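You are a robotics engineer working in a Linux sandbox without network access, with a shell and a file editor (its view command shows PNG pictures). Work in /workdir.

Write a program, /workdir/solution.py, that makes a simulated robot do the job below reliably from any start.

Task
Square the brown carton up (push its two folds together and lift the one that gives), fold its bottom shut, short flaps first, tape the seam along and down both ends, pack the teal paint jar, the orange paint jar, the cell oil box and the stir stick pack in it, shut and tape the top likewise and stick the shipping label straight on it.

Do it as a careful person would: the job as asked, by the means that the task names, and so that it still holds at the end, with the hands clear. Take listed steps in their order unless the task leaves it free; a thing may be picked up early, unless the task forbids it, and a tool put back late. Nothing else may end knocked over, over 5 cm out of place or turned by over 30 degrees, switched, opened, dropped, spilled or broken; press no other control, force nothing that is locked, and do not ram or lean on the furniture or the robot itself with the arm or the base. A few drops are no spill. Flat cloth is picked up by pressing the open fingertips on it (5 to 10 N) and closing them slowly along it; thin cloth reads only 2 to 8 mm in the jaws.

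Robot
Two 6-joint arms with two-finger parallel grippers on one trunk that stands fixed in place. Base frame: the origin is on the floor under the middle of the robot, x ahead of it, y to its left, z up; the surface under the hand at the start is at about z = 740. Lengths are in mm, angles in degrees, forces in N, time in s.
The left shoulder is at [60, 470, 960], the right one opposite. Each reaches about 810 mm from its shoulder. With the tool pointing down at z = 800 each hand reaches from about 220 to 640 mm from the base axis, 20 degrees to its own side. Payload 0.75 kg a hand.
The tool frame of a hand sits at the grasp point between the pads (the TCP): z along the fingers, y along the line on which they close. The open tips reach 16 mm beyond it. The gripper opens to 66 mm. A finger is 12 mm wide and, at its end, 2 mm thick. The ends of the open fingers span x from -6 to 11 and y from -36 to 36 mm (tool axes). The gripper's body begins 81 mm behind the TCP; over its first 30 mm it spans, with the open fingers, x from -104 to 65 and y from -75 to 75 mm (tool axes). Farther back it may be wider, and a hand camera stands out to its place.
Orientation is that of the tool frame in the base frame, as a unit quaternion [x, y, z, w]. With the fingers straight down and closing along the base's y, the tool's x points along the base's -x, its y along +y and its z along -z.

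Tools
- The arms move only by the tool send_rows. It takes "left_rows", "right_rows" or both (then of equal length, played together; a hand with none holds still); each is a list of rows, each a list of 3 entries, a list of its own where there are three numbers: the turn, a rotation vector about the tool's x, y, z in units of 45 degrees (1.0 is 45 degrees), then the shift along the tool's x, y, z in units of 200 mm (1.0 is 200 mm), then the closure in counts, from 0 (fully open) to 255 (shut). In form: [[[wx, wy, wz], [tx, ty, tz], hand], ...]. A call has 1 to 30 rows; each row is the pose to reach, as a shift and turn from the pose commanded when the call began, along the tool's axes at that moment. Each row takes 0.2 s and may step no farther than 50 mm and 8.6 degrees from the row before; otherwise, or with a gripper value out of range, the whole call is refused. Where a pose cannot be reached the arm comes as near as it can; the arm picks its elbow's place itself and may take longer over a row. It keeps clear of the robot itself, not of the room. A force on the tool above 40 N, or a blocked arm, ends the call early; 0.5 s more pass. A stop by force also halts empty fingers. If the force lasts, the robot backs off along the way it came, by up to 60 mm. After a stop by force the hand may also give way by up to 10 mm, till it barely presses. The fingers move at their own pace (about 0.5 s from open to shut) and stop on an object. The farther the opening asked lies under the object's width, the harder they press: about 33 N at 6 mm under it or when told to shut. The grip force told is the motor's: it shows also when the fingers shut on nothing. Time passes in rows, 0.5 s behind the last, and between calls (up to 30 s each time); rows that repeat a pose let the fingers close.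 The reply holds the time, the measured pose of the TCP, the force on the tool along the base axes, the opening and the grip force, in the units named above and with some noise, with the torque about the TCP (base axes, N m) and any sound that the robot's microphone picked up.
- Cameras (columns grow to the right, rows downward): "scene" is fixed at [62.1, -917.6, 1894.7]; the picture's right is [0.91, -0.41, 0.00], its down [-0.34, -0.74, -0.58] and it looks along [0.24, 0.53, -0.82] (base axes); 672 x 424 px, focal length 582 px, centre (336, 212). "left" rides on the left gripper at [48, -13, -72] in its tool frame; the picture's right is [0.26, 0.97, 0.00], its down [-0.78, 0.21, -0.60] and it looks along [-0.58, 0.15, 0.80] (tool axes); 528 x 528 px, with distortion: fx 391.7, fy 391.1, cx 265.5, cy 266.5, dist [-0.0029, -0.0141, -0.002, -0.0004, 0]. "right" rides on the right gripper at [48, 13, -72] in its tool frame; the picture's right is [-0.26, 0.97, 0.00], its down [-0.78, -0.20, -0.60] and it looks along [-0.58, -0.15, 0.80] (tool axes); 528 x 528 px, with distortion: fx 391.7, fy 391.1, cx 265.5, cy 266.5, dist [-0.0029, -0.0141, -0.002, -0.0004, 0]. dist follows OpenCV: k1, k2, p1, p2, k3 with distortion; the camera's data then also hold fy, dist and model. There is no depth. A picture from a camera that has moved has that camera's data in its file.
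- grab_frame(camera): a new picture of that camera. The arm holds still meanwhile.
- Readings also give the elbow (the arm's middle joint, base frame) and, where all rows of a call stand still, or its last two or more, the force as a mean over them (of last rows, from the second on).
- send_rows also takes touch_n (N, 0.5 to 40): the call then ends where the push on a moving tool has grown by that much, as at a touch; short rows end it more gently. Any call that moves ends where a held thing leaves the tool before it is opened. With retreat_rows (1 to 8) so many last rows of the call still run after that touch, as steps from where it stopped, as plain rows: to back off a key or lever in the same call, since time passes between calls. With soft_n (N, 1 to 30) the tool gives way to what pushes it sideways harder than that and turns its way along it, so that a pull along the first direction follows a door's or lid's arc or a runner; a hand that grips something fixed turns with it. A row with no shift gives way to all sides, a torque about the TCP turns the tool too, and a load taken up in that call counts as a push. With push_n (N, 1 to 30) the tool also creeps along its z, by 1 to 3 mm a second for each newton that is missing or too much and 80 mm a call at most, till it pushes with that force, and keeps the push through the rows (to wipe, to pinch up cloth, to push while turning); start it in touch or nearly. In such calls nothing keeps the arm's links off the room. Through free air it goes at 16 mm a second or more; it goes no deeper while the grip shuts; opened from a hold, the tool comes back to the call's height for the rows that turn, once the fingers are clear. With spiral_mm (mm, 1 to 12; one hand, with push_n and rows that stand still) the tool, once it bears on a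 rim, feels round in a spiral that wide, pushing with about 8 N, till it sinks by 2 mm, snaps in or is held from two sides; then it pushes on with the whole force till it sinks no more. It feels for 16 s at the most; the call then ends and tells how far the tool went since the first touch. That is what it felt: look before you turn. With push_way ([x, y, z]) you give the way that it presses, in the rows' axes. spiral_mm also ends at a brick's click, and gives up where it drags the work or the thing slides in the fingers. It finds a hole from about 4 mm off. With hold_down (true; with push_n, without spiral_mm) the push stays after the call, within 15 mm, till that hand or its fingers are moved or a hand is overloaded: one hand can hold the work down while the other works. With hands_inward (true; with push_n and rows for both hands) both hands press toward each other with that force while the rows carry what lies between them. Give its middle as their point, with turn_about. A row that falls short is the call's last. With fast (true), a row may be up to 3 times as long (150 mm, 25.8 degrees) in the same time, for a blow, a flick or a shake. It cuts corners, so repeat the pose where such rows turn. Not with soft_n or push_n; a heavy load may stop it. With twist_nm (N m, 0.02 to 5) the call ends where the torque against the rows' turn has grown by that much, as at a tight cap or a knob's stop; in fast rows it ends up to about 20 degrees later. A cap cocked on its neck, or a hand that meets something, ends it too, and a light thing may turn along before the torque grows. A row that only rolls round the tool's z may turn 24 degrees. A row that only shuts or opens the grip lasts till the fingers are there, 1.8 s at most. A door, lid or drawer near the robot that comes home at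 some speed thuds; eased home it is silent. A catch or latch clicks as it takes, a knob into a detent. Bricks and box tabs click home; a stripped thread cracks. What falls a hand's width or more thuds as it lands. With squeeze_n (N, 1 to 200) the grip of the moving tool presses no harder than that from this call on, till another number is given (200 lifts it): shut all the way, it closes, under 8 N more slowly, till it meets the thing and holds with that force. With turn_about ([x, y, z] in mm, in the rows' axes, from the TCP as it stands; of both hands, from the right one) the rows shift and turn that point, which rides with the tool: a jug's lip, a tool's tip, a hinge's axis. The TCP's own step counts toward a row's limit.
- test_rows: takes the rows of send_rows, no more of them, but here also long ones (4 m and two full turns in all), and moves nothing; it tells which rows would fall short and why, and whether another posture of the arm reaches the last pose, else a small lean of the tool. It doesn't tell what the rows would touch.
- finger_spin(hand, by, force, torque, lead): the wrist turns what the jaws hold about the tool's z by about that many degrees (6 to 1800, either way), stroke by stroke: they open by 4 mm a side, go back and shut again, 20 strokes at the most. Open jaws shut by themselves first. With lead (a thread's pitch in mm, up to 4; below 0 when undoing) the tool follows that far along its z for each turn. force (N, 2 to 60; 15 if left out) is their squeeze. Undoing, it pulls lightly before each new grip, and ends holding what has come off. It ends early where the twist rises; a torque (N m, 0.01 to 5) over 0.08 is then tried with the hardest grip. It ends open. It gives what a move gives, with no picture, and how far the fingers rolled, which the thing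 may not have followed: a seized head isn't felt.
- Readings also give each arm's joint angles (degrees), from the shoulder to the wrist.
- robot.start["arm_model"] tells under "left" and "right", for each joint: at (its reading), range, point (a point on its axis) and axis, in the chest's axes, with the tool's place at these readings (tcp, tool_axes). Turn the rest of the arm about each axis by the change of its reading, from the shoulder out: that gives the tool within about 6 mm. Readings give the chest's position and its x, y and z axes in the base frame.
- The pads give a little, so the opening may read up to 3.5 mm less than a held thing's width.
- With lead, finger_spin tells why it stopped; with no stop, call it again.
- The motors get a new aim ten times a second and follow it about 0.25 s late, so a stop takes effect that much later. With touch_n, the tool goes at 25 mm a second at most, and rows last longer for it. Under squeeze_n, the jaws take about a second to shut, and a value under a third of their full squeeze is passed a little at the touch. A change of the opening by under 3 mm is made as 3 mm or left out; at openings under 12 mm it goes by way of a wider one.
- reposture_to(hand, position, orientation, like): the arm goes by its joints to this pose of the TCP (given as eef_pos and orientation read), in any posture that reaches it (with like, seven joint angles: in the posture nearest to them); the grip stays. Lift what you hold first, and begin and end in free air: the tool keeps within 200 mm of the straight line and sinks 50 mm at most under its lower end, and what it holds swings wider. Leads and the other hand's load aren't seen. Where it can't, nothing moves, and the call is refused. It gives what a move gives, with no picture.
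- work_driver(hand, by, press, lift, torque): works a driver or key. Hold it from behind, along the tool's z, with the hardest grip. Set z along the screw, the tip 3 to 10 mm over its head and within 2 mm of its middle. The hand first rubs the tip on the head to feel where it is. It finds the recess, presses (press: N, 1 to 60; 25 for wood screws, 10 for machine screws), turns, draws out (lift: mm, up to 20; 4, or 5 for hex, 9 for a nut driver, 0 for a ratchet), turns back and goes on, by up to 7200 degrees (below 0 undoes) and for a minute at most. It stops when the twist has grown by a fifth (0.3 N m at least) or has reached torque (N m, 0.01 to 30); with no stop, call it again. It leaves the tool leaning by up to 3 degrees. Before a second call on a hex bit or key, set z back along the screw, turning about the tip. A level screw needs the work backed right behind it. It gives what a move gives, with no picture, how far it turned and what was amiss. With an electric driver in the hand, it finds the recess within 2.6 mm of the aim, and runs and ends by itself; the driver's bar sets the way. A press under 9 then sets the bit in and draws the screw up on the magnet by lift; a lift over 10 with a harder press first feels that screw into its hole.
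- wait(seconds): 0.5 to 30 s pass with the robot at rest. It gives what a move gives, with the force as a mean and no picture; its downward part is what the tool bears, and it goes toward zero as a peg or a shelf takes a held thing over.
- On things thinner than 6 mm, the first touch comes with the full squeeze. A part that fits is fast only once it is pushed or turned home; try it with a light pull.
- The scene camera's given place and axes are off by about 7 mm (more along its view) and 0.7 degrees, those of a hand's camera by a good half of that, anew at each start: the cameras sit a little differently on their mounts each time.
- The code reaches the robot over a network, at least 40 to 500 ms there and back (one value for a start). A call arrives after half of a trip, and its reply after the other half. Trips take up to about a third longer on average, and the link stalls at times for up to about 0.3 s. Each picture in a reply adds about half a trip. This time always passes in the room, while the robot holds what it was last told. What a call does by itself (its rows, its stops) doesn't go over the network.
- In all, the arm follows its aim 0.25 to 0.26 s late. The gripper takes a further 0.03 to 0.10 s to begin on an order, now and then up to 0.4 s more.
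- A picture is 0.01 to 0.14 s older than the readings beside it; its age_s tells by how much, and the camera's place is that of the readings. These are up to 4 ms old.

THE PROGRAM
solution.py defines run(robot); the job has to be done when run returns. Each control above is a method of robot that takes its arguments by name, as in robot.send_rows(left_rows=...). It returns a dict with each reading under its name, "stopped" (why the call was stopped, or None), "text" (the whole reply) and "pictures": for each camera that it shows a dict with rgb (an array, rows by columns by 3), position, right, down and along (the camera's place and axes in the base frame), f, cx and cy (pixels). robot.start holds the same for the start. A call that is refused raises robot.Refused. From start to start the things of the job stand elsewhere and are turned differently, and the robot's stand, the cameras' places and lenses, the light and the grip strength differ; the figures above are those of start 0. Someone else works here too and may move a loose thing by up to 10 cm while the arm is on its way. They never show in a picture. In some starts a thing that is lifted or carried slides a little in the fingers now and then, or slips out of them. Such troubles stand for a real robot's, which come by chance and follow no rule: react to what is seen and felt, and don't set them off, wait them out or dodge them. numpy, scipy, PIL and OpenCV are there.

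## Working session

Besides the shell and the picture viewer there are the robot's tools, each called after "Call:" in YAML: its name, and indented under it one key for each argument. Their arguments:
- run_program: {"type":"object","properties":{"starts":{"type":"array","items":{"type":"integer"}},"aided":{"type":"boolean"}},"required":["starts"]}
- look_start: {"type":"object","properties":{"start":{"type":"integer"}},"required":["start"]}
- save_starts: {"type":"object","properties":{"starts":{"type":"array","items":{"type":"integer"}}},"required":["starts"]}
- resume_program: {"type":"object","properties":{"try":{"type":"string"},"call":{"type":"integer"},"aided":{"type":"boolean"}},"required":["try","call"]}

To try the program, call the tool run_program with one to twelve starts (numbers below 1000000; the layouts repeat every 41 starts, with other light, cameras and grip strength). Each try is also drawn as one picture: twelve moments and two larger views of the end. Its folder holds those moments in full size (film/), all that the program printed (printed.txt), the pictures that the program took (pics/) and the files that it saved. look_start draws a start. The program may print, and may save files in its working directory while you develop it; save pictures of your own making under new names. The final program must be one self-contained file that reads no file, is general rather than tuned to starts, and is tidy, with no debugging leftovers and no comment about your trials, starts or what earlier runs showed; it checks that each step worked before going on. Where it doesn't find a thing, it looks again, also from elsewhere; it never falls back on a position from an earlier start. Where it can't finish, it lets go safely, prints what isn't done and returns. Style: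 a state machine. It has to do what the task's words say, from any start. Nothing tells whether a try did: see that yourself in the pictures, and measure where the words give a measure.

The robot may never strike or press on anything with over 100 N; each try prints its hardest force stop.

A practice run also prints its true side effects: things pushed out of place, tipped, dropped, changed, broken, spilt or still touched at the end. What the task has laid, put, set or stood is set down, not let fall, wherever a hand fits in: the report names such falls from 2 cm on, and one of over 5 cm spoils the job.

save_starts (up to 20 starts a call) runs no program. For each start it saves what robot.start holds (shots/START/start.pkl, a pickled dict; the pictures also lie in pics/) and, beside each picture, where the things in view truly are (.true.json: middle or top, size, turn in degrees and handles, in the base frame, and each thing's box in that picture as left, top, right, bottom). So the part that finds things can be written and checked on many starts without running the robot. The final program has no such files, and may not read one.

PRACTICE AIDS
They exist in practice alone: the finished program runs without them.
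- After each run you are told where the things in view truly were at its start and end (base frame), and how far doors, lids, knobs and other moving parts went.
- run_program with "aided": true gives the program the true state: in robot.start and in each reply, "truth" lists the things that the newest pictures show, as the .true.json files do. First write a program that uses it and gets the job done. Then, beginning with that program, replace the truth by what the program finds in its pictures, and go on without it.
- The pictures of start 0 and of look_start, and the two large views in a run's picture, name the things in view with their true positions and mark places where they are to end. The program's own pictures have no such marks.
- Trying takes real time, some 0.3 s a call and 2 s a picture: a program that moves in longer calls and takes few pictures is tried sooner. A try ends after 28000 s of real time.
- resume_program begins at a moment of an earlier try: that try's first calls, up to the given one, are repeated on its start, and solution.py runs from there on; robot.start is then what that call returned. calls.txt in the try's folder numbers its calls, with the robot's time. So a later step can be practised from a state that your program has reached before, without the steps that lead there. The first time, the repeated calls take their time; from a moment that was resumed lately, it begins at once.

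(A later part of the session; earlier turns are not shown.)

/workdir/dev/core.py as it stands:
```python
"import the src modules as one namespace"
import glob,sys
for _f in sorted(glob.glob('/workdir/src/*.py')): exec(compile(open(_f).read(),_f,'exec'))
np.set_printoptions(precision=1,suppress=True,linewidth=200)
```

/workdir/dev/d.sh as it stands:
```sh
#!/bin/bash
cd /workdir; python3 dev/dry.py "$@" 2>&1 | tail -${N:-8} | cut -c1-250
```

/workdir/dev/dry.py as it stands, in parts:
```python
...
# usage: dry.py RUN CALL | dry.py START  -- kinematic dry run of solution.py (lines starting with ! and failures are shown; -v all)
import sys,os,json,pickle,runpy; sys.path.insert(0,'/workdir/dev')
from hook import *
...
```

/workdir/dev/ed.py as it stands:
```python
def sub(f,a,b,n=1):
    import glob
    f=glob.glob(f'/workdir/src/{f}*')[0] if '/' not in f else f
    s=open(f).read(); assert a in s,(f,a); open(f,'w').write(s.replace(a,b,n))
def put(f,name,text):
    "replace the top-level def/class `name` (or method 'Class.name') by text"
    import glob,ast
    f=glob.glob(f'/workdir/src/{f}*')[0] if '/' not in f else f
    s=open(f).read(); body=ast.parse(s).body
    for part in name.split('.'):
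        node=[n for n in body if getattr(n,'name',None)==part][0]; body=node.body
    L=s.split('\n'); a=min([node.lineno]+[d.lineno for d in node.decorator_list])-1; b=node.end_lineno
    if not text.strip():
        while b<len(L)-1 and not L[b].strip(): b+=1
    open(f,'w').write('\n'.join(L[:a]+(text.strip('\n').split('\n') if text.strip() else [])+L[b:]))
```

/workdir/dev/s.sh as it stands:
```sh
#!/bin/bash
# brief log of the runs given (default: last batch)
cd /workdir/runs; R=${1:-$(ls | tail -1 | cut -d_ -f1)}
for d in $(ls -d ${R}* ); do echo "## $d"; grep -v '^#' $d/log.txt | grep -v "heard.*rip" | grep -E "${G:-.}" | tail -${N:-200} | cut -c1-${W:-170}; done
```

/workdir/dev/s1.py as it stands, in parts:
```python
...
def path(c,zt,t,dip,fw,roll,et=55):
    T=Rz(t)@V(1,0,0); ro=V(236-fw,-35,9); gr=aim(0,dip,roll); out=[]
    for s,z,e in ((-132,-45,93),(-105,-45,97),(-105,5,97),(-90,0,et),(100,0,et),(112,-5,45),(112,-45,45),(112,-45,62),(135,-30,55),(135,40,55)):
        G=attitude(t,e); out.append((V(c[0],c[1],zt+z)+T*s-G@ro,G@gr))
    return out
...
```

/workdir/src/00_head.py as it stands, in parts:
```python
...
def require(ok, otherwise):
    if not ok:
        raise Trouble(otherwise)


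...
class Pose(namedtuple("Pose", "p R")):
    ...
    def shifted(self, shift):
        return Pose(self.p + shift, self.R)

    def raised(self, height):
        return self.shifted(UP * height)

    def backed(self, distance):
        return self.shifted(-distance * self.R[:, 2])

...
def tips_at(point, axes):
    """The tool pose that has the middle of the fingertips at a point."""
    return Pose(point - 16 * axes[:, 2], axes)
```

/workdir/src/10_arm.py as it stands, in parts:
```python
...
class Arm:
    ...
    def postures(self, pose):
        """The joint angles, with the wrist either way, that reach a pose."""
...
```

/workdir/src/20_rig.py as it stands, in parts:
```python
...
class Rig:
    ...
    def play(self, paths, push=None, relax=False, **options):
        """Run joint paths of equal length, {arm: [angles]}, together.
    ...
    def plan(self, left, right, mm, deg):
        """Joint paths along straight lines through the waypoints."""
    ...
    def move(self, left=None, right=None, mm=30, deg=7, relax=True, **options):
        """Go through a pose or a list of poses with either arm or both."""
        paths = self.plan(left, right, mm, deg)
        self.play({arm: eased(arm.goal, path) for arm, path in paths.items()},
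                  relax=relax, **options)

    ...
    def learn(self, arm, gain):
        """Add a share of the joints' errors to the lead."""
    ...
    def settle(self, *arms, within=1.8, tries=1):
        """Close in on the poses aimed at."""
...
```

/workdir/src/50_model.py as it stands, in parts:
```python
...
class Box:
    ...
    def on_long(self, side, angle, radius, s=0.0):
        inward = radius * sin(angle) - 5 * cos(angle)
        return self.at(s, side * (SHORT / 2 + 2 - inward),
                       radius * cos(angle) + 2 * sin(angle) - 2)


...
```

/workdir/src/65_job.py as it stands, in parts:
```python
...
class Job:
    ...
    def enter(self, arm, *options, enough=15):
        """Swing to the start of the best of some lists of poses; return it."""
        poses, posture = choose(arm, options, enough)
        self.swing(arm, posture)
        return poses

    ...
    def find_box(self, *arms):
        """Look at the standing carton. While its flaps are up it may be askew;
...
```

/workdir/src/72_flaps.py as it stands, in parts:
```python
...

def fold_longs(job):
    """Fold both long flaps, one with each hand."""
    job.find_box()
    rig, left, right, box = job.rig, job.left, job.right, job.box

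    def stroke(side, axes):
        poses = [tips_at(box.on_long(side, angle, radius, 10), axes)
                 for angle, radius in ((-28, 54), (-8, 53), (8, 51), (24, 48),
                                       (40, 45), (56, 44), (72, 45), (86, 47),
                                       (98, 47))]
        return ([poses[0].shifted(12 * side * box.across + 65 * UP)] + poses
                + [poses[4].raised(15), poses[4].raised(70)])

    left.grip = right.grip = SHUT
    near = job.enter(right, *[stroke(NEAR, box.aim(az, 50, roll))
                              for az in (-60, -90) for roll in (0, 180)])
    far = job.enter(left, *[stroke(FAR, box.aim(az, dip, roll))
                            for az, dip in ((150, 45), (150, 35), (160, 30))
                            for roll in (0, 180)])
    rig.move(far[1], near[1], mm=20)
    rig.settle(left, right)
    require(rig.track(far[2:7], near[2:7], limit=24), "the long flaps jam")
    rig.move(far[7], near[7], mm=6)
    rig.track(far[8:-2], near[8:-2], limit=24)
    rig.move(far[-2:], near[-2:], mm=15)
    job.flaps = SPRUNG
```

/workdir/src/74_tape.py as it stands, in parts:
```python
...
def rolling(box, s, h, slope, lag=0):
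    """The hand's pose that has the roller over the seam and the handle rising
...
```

Call:
resume_program:
  try: "106_start46"
  call: 152
  aided: true

```text
start 46: the program ran to its end; ended at 506 s after 90 calls; force stops 0; side effects: order board was pushed out of place; kit box back bottom is still touched; kit box front bottom is still touched; picture: runs/107_start46/film.png
truly, at the start (base frame, mm): brown carton middle [457.0, -317.0, 742.0], turned -59.0 degrees; teal paint jar middle [445.0, 121.0, 769.0], turned -96.0 degrees; brown carton inside top [419.0, -340.0, 818.0], turned -59.0 degrees; orange paint jar middle [434.0, 21.0, 769.0], turned -96.0 degrees; cell oil box middle [347.0, 146.0, 766.0], turned -96.0 degrees; stir stick pack middle [336.0, 44.0, 761.0], turned -96.0 degrees; shipping label middle [564.0, -69.0, 815.0], turned -80.0 degrees; order board middle [385.0, 77.0, 744.0], turned -96.0 degrees; brown carton left bottom flap middle [369.0, -335.0, 748.0], turned to 0.0 degrees (shut 90.0, open 0.0); brown carton front bottom flap middle [381.0, -362.0, 742.0], turned to 0.0 degrees (shut 90.0, open 0.0); brown carton left wall middle [441.0, -291.0, 748.0], turned to 2.0 degrees (shut 90.0, open 0.0); rumpled yellow t-shirt middle [607.0, 133.0, 776.0], its own corners (two of the hem, then the upper outer ends) [[607.0, 213.0, 742.0], [618.0, 140.0, 742.0], [515.0, 86.0, 741.0], [690.0, 188.0, 741.0]], the middle of its top edge [594.0, 51.0, 745.0], 19% lying open; label feeder middle [589.0, -65.0, 777.0], turned -80.0 degrees; brown carton left top flap middle [514.0, -247.0, 748.0], turned to 0.0 degrees (shut 90.0, open 0.0); brown carton front top flap middle [533.0, -271.0, 742.0], turned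 to 0.0 degrees (shut 90.0, open 0.0); brown carton back bottom flap middle [458.0, -491.0, 751.0], turned to 0.0 degrees (shut 90.0, open 0.0)
truly, at the end (base frame, mm): brown carton middle [310.0, -161.0, 866.0], turned -44.0 degrees; brown carton inside top [363.0, -106.0, 911.0], turned -44.0 degrees; orange paint jar middle [437.0, 89.0, 769.0], turned -97.0 degrees; shipping label middle [564.0, -69.0, 815.0], turned -80.0 degrees; brown carton front bottom flap middle [317.0, -154.0, 954.0], turned to 14.7 degrees (shut 90.0, open 0.0); brown carton back bottom flap middle [407.0, -69.0, 949.0], turned to 31.6 degrees (shut 90.0, open 0.0); brown carton left bottom flap middle [315.0, -62.0, 910.0], turned to 95.1 degrees (shut 90.0, open 0.0); brown carton back wall middle [421.0, -55.0, 866.0], turned to 92.6 degrees (shut 90.0, open 0.0); brown carton right bottom flap middle [417.0, -155.0, 909.0], turned to 96.3 degrees (shut 90.0, open 0.0); brown carton left wall middle [289.0, -34.0, 866.0], turned to 87.4 degrees (shut 90.0, open 0.0); brown carton right wall middle [443.0, -182.0, 866.0], turned to 87.4 degrees (shut 90.0, open 0.0); brown carton front top flap middle [310.0, -161.0, 778.0], turned to 0.3 degrees (shut 90.0, open 0.0); brown carton back top flap middle [418.0, -58.0, 778.0], turned to 5.9 degrees (shut 90.0, open 0.0); brown carton left top flap middle [289.0, -34.0, 781.0], turned to 0.0 degrees (shut 90.0, open 0.0); brown carton right top flap middle [443.0, -182.0, 781.0], turned to -0.0 degrees (shut 90.0, open 0.0); label feeder middle [589.0, -65.0, 777.0], turned -80.0 degrees
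truly, parts that move: brown carton left bottom flap turns from 90 (shut) to 0 (open) degrees: 0 at the start, 0 to 161.9 on the way, 95.1 at the end; brown carton front bottom flap turns from 90 (shut) to 0 (open) degrees: 0 at the start, -2.2 to 14.7 on the way, 14.7 at the end; brown carton left wall turns from 90 (shut) to 0 (open) degrees: 2 at the start, 2 to 92.4 on the way, 87.4 at the end; brown carton left top flap turns from 90 (shut) to 0 (open) degrees: 0 at the start, 0 to 0 on the way, 0 at the end; brown carton front top flap turns from 90 (shut) to 0 (open) degrees: 0 at the start, 0 to 1.5 on the way, 0.3 at the end; brown carton back bottom flap turns from 90 (shut) to 0 (open) degrees: 0 at the start, -19.9 to 31.6 on the way, 31.6 at the end; brown carton back wall turns from 90 (shut) to 0 (open) degrees: 106.1 at the start, 87.5 to 117.6 on the way, 92.6 at the end; brown carton right bottom flap turns from 90 (shut) to 0 (open) degrees: -0 at the start, -0 to 168.8 on the way, 96.3 at the end
```

```bash
cd /workdir; dev/s.sh
```

```text
## 107_start46
resumed from /workdir/runs/106_start46/states.bin 154 dist 0.8
== fold bottom short flaps @154
  loc #159 carton q70 [353 -204 95 16 -1 -3 0 1] d[0 0 0] W75 B:0,0,0,-5 T:0,-,1,-
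  con #162 carton q73 [353 -204 94 17 -1 -3 -2 2] d[0 -1 -1] 
  loc #189 carton q74 [355 -233 94 1 2 -2 54 -2] d[0 -1 -1] W87 B:56,0,0,-4
== fold bottom long flaps @231
  loc #236 carton q76 [357 -122 140 1 -3 -6 88 88] d[-1 1 -1] W87 B:95,96,-1,-7
FAILED 244 Trouble('the long flaps jam') [('exp.py', 5), ('72_flaps.py', 160), ('00_head.py', 27)]
```

```bash
cd /workdir && grep -E '^#(16[3-9]|17[0-9]|23[7-9]|24)' runs/107_start46/log.txt | sed 's/ T:.*//; s/ g[0-9]*//g' | cut -c1-130; echo; grep -E '^#(17[6-9]|18[0-7])' runs/071_start7/log.txt | sed 's/ T:.*//; s/ g[0-9]*//g' | cut -c1-130
```

```text
#163 r [428 -218 944] e[-1 0 0] F[2 1 4] W75 B:0,0,0,-5
#164 r [428 -217 943] e[-1 0 0] F[0 0 5] W75 B:0,0,0,-1
#166 l [376 -41 960] e[-1 1 0] F[0 0 3] W75 B:0,0,0,-1
#167 l [382 -88 968] e[0 1 1] F[-6 7 0] W75 B:0,0,0,-1
#168 l [386 -101 972] e[3 4 1] F[-6 9 0] W78 B:3,0,0,-1
#169 l [385 -117 972] e[1 2 0] F[-7 11 -1] W90 B:8,0,0,-1
#170 l [391 -129 970] e[6 3 1] F[-7 12 1] W90 B:18,0,0,-1
#171 l [391 -142 966] e[5 2 3] F[-8 14 3] W90 B:27,0,0,-1
#172 l [392 -154 961] e[5 1 6] F[-7 15 4] W90 B:36,0,0,-2
#173 l [390 -162 954] e[3 -1 8] F[-7 13 4] W90 B:47,0,0,-2
#174 l [344 -116 956] e[0 0 -1] F[8 -10 -4] W89 B:21,0,0,-1
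#175 l [344 -136 953] e[-1 2 2] F[-6 9 1] W89 B:22,0,0,-1
#176 l [347 -149 947] e[1 0 5] F[-7 11 3] W91 B:37,0,0,-1
#177 l [348 -158 938] e[1 -1 9] F[-6 9 5] W91 B:54,0,0,-1
#178 l [348 -163 922] e[1 -3 6] F[-4 5 5] W91 B:79,0,0,-1
#179 l [345 -160 902] e[-2 -1 0] F[-6 6 4] W91 B:111,0,0,-1
#237 r [274 -207 1028] e[1 -1 -1] F[4 4 2] W87 B:95,96,-1,-7
#238 l [424 -23 1029] e[-2 1 0] F[-5 6 -2] W87 B:95,96,-1,-7
#239 l [418 -32 964] e[0 1 0] F[1 0 4] r [280 -199 962] e[-1 -2 -2] F[1 1 4] W87 B:95,96,-1,-7
#240 r [280 -197 962] e[0 0 -2] F[-4 -4 -2] W87 B:95,96,-1,-7
#241 l [405 -48 969] e[-2 -1 0] F[-6 8 -1] r [292 -184 968] e[0 0 -1] F[-3 -4 -2] W87 B:95,96,-1,-6
#242 l [405 -54 970] e[8 4 2] F[-5 10 0] r [300 -174 966] e[-1 -1 -2] F[-5 -6 0] W87 B:95,96,4,0
#243 l [404 -60 966] e[14 8 4] F[-3 10 3] r [308 -164 960] e[-2 -1 -1] F[-8 -9 0] W87 B:95,96,10,13
#244 l [403 -65 958] e[20 11 6] F[0 13 5] r [316 -156 951] e[-1 -1 -2] F[-9 -12 2] W87 B:95,96,14,30

#177 l [420 -11 1028] e[-1 1 0] F[-6 9 -3] W87 B:92,85,0,-4
#178 l [415 -22 964] e[0 0 1] F[0 -1 4] r [308 -208 963] e[0 0 -1] F[1 0 4] W87 B:92,85,0,-4
#179 l [405 -38 968] e[-1 0 -1] F[-6 10 -2] r [317 -194 969] e[0 -2 0] F[-6 -4 -2] W87 B:92,85,0,-4
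#180 l [406 -46 968] e[8 4 1] F[-6 11 0] r [323 -182 967] e[-1 -2 -1] F[-6 -6 -2] W87 B:92,85,3,0
#181 l [406 -52 964] e[14 9 3] F[-3 14 2] r [328 -170 959] e[-2 -2 -2] F[-9 -8 0] W88 B:92,85,9,11
#182 l [408 -59 958] e[21 11 6] F[-2 16 5] r [335 -160 953] e[0 0 0] F[-9 -11 4] W88 B:92,86,21,24
#183 l [399 -71 950] e[16 6 7] F[3 9 5] r [341 -152 946] e[2 1 3] F[-8 -9 5] W89 B:92,87,41,47
#184 l [360 -96 931] e[-19 -13 -1] F[0 5 4] r [346 -144 937] e[3 3 5] F[-5 -8 8] W90 B:92,89,62,84
#185 l [356 -99 923] e[-22 -13 1] F[1 1 10] r [348 -142 929] e[4 2 7] F[-2 -6 14] W90 B:92,91,80,90
#186 l [358 -97 922] e[-20 -11 10] F[-3 7 16] r [350 -140 929] e[5 3 16] F[-6 -8 28] W90 B:95,93,80,90
#187 l [386 -70 1022] e[-1 0 0] F[1 -2 -5] r [336 -161 1022] e[0 -1 -1] F[0 0 -6] W90 B:92,86,41,47
```

```bash
cd /workdir && python3 - <<'E'
import sys; sys.path.insert(0,'/workdir/dev')
from ed import *
put('20','Rig.track','''
    def track(self, left=None, right=None, gain=.7, limit=26, mm=20, push=None):
        """Follow poses one by one against loads; False if they are too great."""
        ways = {arm: way for arm, way in zip(self.arms, (left, right)) if way}
        for i in range(max(map(len, ways.values()))):
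            step = [way and way[min(i, len(way) - 1)] for way in (left, right)]
            self.play(self.plan(*step, mm, 6), push)
            if any(norm(arm.force) > limit or arm.lag > 25 for arm in ways):
                return False
            for arm in ways:
                self.learn(arm, gain)
        return True
''')
put('72','fold_longs','''
def fold_longs(job):
    """Fold both long flaps, one with each hand, so that the pushes cancel."""
    job.find_box()
    rig, left, right, box = job.rig, job.left, job.right, job.box
    arc = ((-28, 54), (-8, 53), (8, 51), (24, 48), (40, 45), (56, 44), (72, 45),
           (86, 47), (98, 47))

    def stroke(side, axes):
        poses = [tips_at(box.on_long(side, *key, 10), axes) for key in arc]
        return ([poses[0].shifted(12 * side * box.across + 65 * UP)] + poses
                + [poses[4].raised(15), poses[4].raised(70)])

    def pushes(angle):
        force = (4 + angle / 15) * (angle > 0)
        return {arm: -force * (side * cos(angle) * box.across + sin(angle) * UP)
                for arm, side in ((left, FAR), (right, NEAR))}

    left.grip = right.grip = SHUT
    near = job.enter(right, *[stroke(NEAR, box.aim(az, 50, roll))
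                              for az in (-60, -90) for roll in (0, 180)])
    far = job.enter(left, *[stroke(FAR, box.aim(az, dip, roll))
                            for az, dip in ((150, 45), (150, 35), (160, 30))
                            for roll in (0, 180)])
    rig.move(far[1], near[1], mm=20)
    rig.settle(left, right)
    for i, (angle, _) in enumerate(arc[1:], 2):
        if not rig.track([far[i]], [near[i]], .5, 26, 10, pushes(angle)):
            require(angle > 80, "the long flaps jam")
            break
    rig.move(far[-2:], near[-2:], mm=15)
    job.flaps = SPRUNG
''')
E
dev/d.sh 107_start46 231
```

```text
dry end 734
```

Call:
resume_program:
  try: "107_start46"
  call: 229
  aided: true

```text
start 46: the program ran to its end; ended at 631 s after 79 calls; force stops 0; side effects: order board was pushed out of place; kit box back bottom is still touched; kit gun is still touched; picture: runs/108_start46/film.png
truly, at the start (base frame, mm): brown carton middle [457.0, -317.0, 742.0], turned -59.0 degrees; teal paint jar middle [445.0, 121.0, 769.0], turned -96.0 degrees; brown carton inside top [419.0, -340.0, 818.0], turned -59.0 degrees; orange paint jar middle [434.0, 21.0, 769.0], turned -96.0 degrees; cell oil box middle [347.0, 146.0, 766.0], turned -96.0 degrees; stir stick pack middle [336.0, 44.0, 761.0], turned -96.0 degrees; shipping label middle [564.0, -69.0, 815.0], turned -80.0 degrees; order board middle [385.0, 77.0, 744.0], turned -96.0 degrees; brown carton left bottom flap middle [369.0, -335.0, 748.0], turned to 0.0 degrees (shut 90.0, open 0.0); brown carton front bottom flap middle [381.0, -362.0, 742.0], turned to 0.0 degrees (shut 90.0, open 0.0); brown carton left wall middle [441.0, -291.0, 748.0],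 turned to 2.0 degrees (shut 90.0, open 0.0); rumpled yellow t-shirt middle [607.0, 133.0, 776.0], its own corners (two of the hem, then the upper outer ends) [[607.0, 213.0, 742.0], [618.0, 140.0, 742.0], [515.0, 86.0, 741.0], [690.0, 188.0, 741.0]], the middle of its top edge [594.0, 51.0, 745.0], 19% lying open; label feeder middle [589.0, -65.0, 777.0], turned -80.0 degrees; brown carton left top flap middle [514.0, -247.0, 748.0], turned to 0.0 degrees (shut 90.0, open 0.0); brown carton front top flap middle [533.0, -271.0, 742.0], turned to 0.0 degrees (shut 90.0, open 0.0); brown carton back bottom flap middle [458.0, -491.0, 751.0], turned to 0.0 degrees (shut 90.0, open 0.0)
truly, at the end (base frame, mm): brown carton middle [325.0, -138.0, 866.0], turned -47.0 degrees; teal paint jar middle [449.0, 189.0, 769.0], turned -97.0 degrees; brown carton inside top [381.0, -85.0, 911.0], turned -47.0 degrees; orange paint jar middle [437.0, 90.0, 769.0], turned -97.0 degrees; cell oil box middle [352.0, 216.0, 766.0], turned -97.0 degrees; shipping label middle [564.0, -69.0, 815.0], turned -80.0 degrees; brown carton back bottom flap middle [405.0, -54.0, 917.0], turned to 90.4 degrees (shut 90.0, open 0.0); brown carton back wall middle [432.0, -28.0, 866.0], turned to 87.6 degrees (shut 90.0, open 0.0); brown carton left bottom flap middle [333.0, -32.0, 912.0], turned to 92.1 degrees (shut 90.0, open 0.0); red tape gun middle [269.0, 15.0, 1011.0], turned -55.0 degrees; brown carton right bottom flap middle [425.0, -134.0, 909.0], turned to 96.3 degrees (shut 90.0, open 0.0); brown carton left wall middle [305.0, -5.0, 866.0], turned to 92.4 degrees (shut 90.0, open 0.0); brown carton front bottom flap middle [324.0, -138.0, 955.0], turned to -1.2 degrees (shut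 90.0, open 0.0); brown carton back top flap middle [432.0, -28.0, 778.0], turned to 0.8 degrees (shut 90.0, open 0.0); brown carton right wall middle [452.0, -160.0, 866.0], turned to 92.4 degrees (shut 90.0, open 0.0); brown carton left top flap middle [305.0, -5.0, 782.0], turned to 0.0 degrees (shut 90.0, open 0.0)
truly, parts that move: brown carton left bottom flap turns from 90 (shut) to 0 (open) degrees: 0 at the start, 0 to 161.9 on the way, 92.1 at the end; brown carton front bottom flap turns from 90 (shut) to 0 (open) degrees: 0 at the start, -3.1 to 14.2 on the way, -1.2 at the end; brown carton left wall turns from 90 (shut) to 0 (open) degrees: 2 at the start, 2 to 92.4 on the way, 92.4 at the end; brown carton left top flap turns from 90 (shut) to 0 (open) degrees: 0 at the start, 0 to 0 on the way, 0 at the end; brown carton front top flap turns from 90 (shut) to 0 (open) degrees: 0 at the start, -0.4 to 2.3 on the way, -0.3 at the end; brown carton back bottom flap turns from 90 (shut) to 0 (open) degrees: 0 at the start, -8 to 90.5 on the way, 90.4 at the end; brown carton right bottom flap turns from 90 (shut) to 0 (open) degrees: -0 at the start, -0 to 168.8 on the way, 96.3 at the end; brown carton back wall turns from 90 (shut) to 0 (open) degrees: 104.9 at the start, 87.5 to 104.9 on the way, 87.6 at the end
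```

```bash
cd /workdir; dev/s.sh;  grep -E '^#(24)' runs/108_start46/log.txt | sed 's/ T:.*//; s/ g[0-9]*//g' | cut -c1-130
```

```text
## 108_start46
resumed from /workdir/runs/107_start46/states.bin 231 dist 0.8
== fold bottom long flaps @231
  loc #236 carton q77 [357 -122 140 0 -3 -6 88 88] d[0 1 -1] W87 B:95,96,-1,-7
== tape bottom @249
  loc #254 carton q29,76,19,77 [384 -79 136 1 0 39 88 88] d[-1 0 -1] W87 B:92,96,-1,39
  loc #257 tape g q90 [329 -784 -1] d[-2 -1 0] 
  con #259 tape g q96 [330 -784 -1] d[-1 -1 0] 
FAILED 310 Trouble('the right arm cannot follow its path') [('exp.py', 5), ('74_tape.py', 129), ('74_tape.py', 120), ('20_rig.py', 98), ('20_rig.py', 93), ('20_rig.py', 8
#240 r [282 -197 962] e[0 0 -2] F[-4 -4 -3] W87 B:95,96,-1,-7
#241 l [407 -47 970] e[-1 0 1] F[-6 8 0] r [292 -184 968] e[0 0 -1] F[-4 -4 -2] W87 B:95,96,-1,-6
#242 l [394 -61 969] e[-4 -2 2] F[-3 11 0] r [301 -174 966] e[-1 -1 -2] F[-6 -8 0] W87 B:95,96,7,8
#243 l [394 -65 966] e[5 3 4] F[-1 12 5] r [309 -165 959] e[-1 -1 -3] F[-9 -10 2] W87 B:95,96,13,20
#244 l [390 -72 951] e[7 4 -1] F[0 11 4] r [316 -157 950] e[0 -2 -3] F[-8 -11 2] W87 B:95,96,14,50
#245 l [376 -82 937] e[-1 0 -6] F[4 2 7] r [322 -151 939] e[0 -2 -4] F[-6 -9 0] W87 B:95,96,6,78
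#246 l [351 -98 926] e[-21 -9 -7] F[-1 0 6] r [326 -143 929] e[-1 0 -3] F[-6 -6 0] W87 B:94,96,1,70
#247 l [353 -98 916] e[-16 -5 -6] F[-2 -1 7] r [330 -140 919] e[0 -1 -3] F[-5 -7 -1] W87 B:92,96,0,76
#248 l [354 -98 908] e[-15 -5 -5] F[-5 -2 7] r [330 -140 908] e[-1 -2 -4] F[1 1 4] W87 B:92,96,-3,82
#249 l [385 -73 1021] e[2 2 -1] F[2 -3 -5] r [315 -156 1023] e[-1 0 0] F[0 1 -5] W87 B:92,96,-1,39
```

```bash
cd /workdir && python3 - <<'E'
import sys; sys.path.insert(0,'/workdir/dev')
from ed import *
put('72','fold_longs','''
def fold_longs(job):
    """Fold the far long flap against the right hand, then the near one while
    the left hand bears down on the far one."""
    job.find_box()
    rig, left, right, box = job.rig, job.left, job.right, job.box
    arc = ((-28, 54), (-8, 54), (8, 53), (24, 50), (40, 47), (56, 46), (72, 47),
           (88, 50))

    def stroke(side, axes):
        poses = [tips_at(box.on_long(side, *key, 10), axes) for key in arc]
        return [poses[0].backed(70), *poses, poses[-1].backed(100)]

    def fold(arm, side, poses):
        for (angle, _), pose in zip(arc[1:], poses[2:]):
            push = (angle > 0) * (-4 - angle / 18) * (
                side * cos(angle) * box.across + sin(angle) * UP)
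            require(rig.track(**{arm.name: [pose]}, gain=.5, mm=10,
                              push={arm: push}), "a long flap jams")

    left.grip = right.grip = SHUT
    near = job.enter(right, *[stroke(NEAR, box.aim(az, 50, roll))
                              for az in (-60, -90) for roll in (0, 180)])
    far = job.enter(left, *[stroke(FAR, box.aim(az, 49, roll))
                            for az in (115, 135, 150) for roll in (-90, 90)])
    brace = tips_at(box.on_long(NEAR, 5, 36, 10), near[0].R)
    rig.move(far[1], near[1], mm=20)
    rig.go(right, brace, mm=10)
    rig.settle(left, right)
    fold(left, FAR, far)
    rig.move(far[-2], push={left: -20 * UP - 5 * box.across}, relax=False)
    rig.go(right, near[1], mm=10)
    fold(right, NEAR, near)
    rig.go(right, near[-1], mm=15)
    rig.move(far[-2], push={left: -10 * UP}, relax=False)
    rig.go(left, far[-1], mm=15)
    job.flaps = SPRUNG
''')
E
cat > /tmp/r.py <<'E'
import sys; sys.path.insert(0,'/workdir/dev')
from core import *
R=Arm('right')
for x,y,seam in((384,-79,136),(357,-122,140),(415,-120,140),(357,-122,150),(350,-140,130)):
    b=Box(x,y,seam,ON_FLAPS); ps=[rolling(b,*k) for k in((-150,-40,93),(-55,10,66),(101,10,57),(119,-70,41,-5.5),(125,-70,68,-5.5),(150,-60,60),(150,70,65),(50,70,65),(-60,70,65))]
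    Arm.margin=lambda s,q:0
    q=np.array([(R.postures(p) or [np.zeros(6)])[0] for p in ps]); print(x,y,seam,*[np.rint(q[:,k]).astype(int) for k in(2,3,4,5)])
E
python3 /tmp/r.py | sed 's/  */ /g'
```

```text
384 -79 136 [78 77 49 41 69 54 0 48 63] [ 19 -31 -46 -62 -43 -45 0 -36 -30] [56 63 86 93 71 80 0 85 74] [-28 12 24 26 35 34 0 14 6]
357 -122 140 [85 91 74 72 88 78 52 70 78] [ 24 -29 -46 -62 -45 -46 -39 -35 -27] [58 58 79 87 66 73 89 78 68] [-38 9 30 39 39 41 22 16 3]
415 -120 140 [68 83 71 72 85 77 49 64 69] [ 24 -24 -45 -64 -43 -46 -37 -31 -23] [63 56 74 81 61 69 86 75 67] [-38 0 24 36 33 35 16 9 -5]
357 -122 150 [ 73 93 87 91 100 93 69 79 81] [ 28 -21 -45 -65 -45 -47 -37 -30 -19] [65 52 70 78 57 65 80 71 63] [-46 -5 26 43 34 38 19 8 -10]
350 -140 130 [97 92 64 55 81 67 37 65 79] [ 20 -35 -47 -61 -45 -46 -43 -39 -34] [52 65 88 96 74 82 99 85 74] [-30 21 33 36 44 43 25 24 14]
```

```bash
cd /workdir; wc -l src/*.py; cat solution.py; cat dev/exp.py; cat dev/core.py
```

```text
  131 src/00_head.py
  182 src/10_arm.py
  163 src/20_rig.py
   73 src/25_route.py
  223 src/30_calib.py
  205 src/40_vision.py
  107 src/50_model.py
  130 src/65_job.py
  150 src/68_room.py
  132 src/70_erect.py
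  176 src/72_flaps.py
  133 src/74_tape.py
  183 src/76_pack.py
   82 src/78_label.py
   22 src/90_main.py
 2092 total
import sys,traceback; sys.path.insert(0,'/workdir/dev')
import exp
def run(robot):
    try: exp.run(robot)
    except Exception as e: exp.P('FAILED',exp.D.n,repr(e)[:300],[(f.filename.split('/')[-1],f.lineno) for f in traceback.extract_tb(e.__traceback__) if 'hook' not in f.filename][1:])
from hook import *
FIRST=None; LAST=None
def run(robot):
    j=begin(robot); D.top=True; D.lenient=1
    steps(j,FIRST or getattr(j,'state','calibrate'),LAST)
"import the src modules as one namespace"
import glob,sys
for _f in sorted(glob.glob('/workdir/src/*.py')): exec(compile(open(_f).read(),_f,'exec'))
np.set_printoptions(precision=1,suppress=True,linewidth=200)
```

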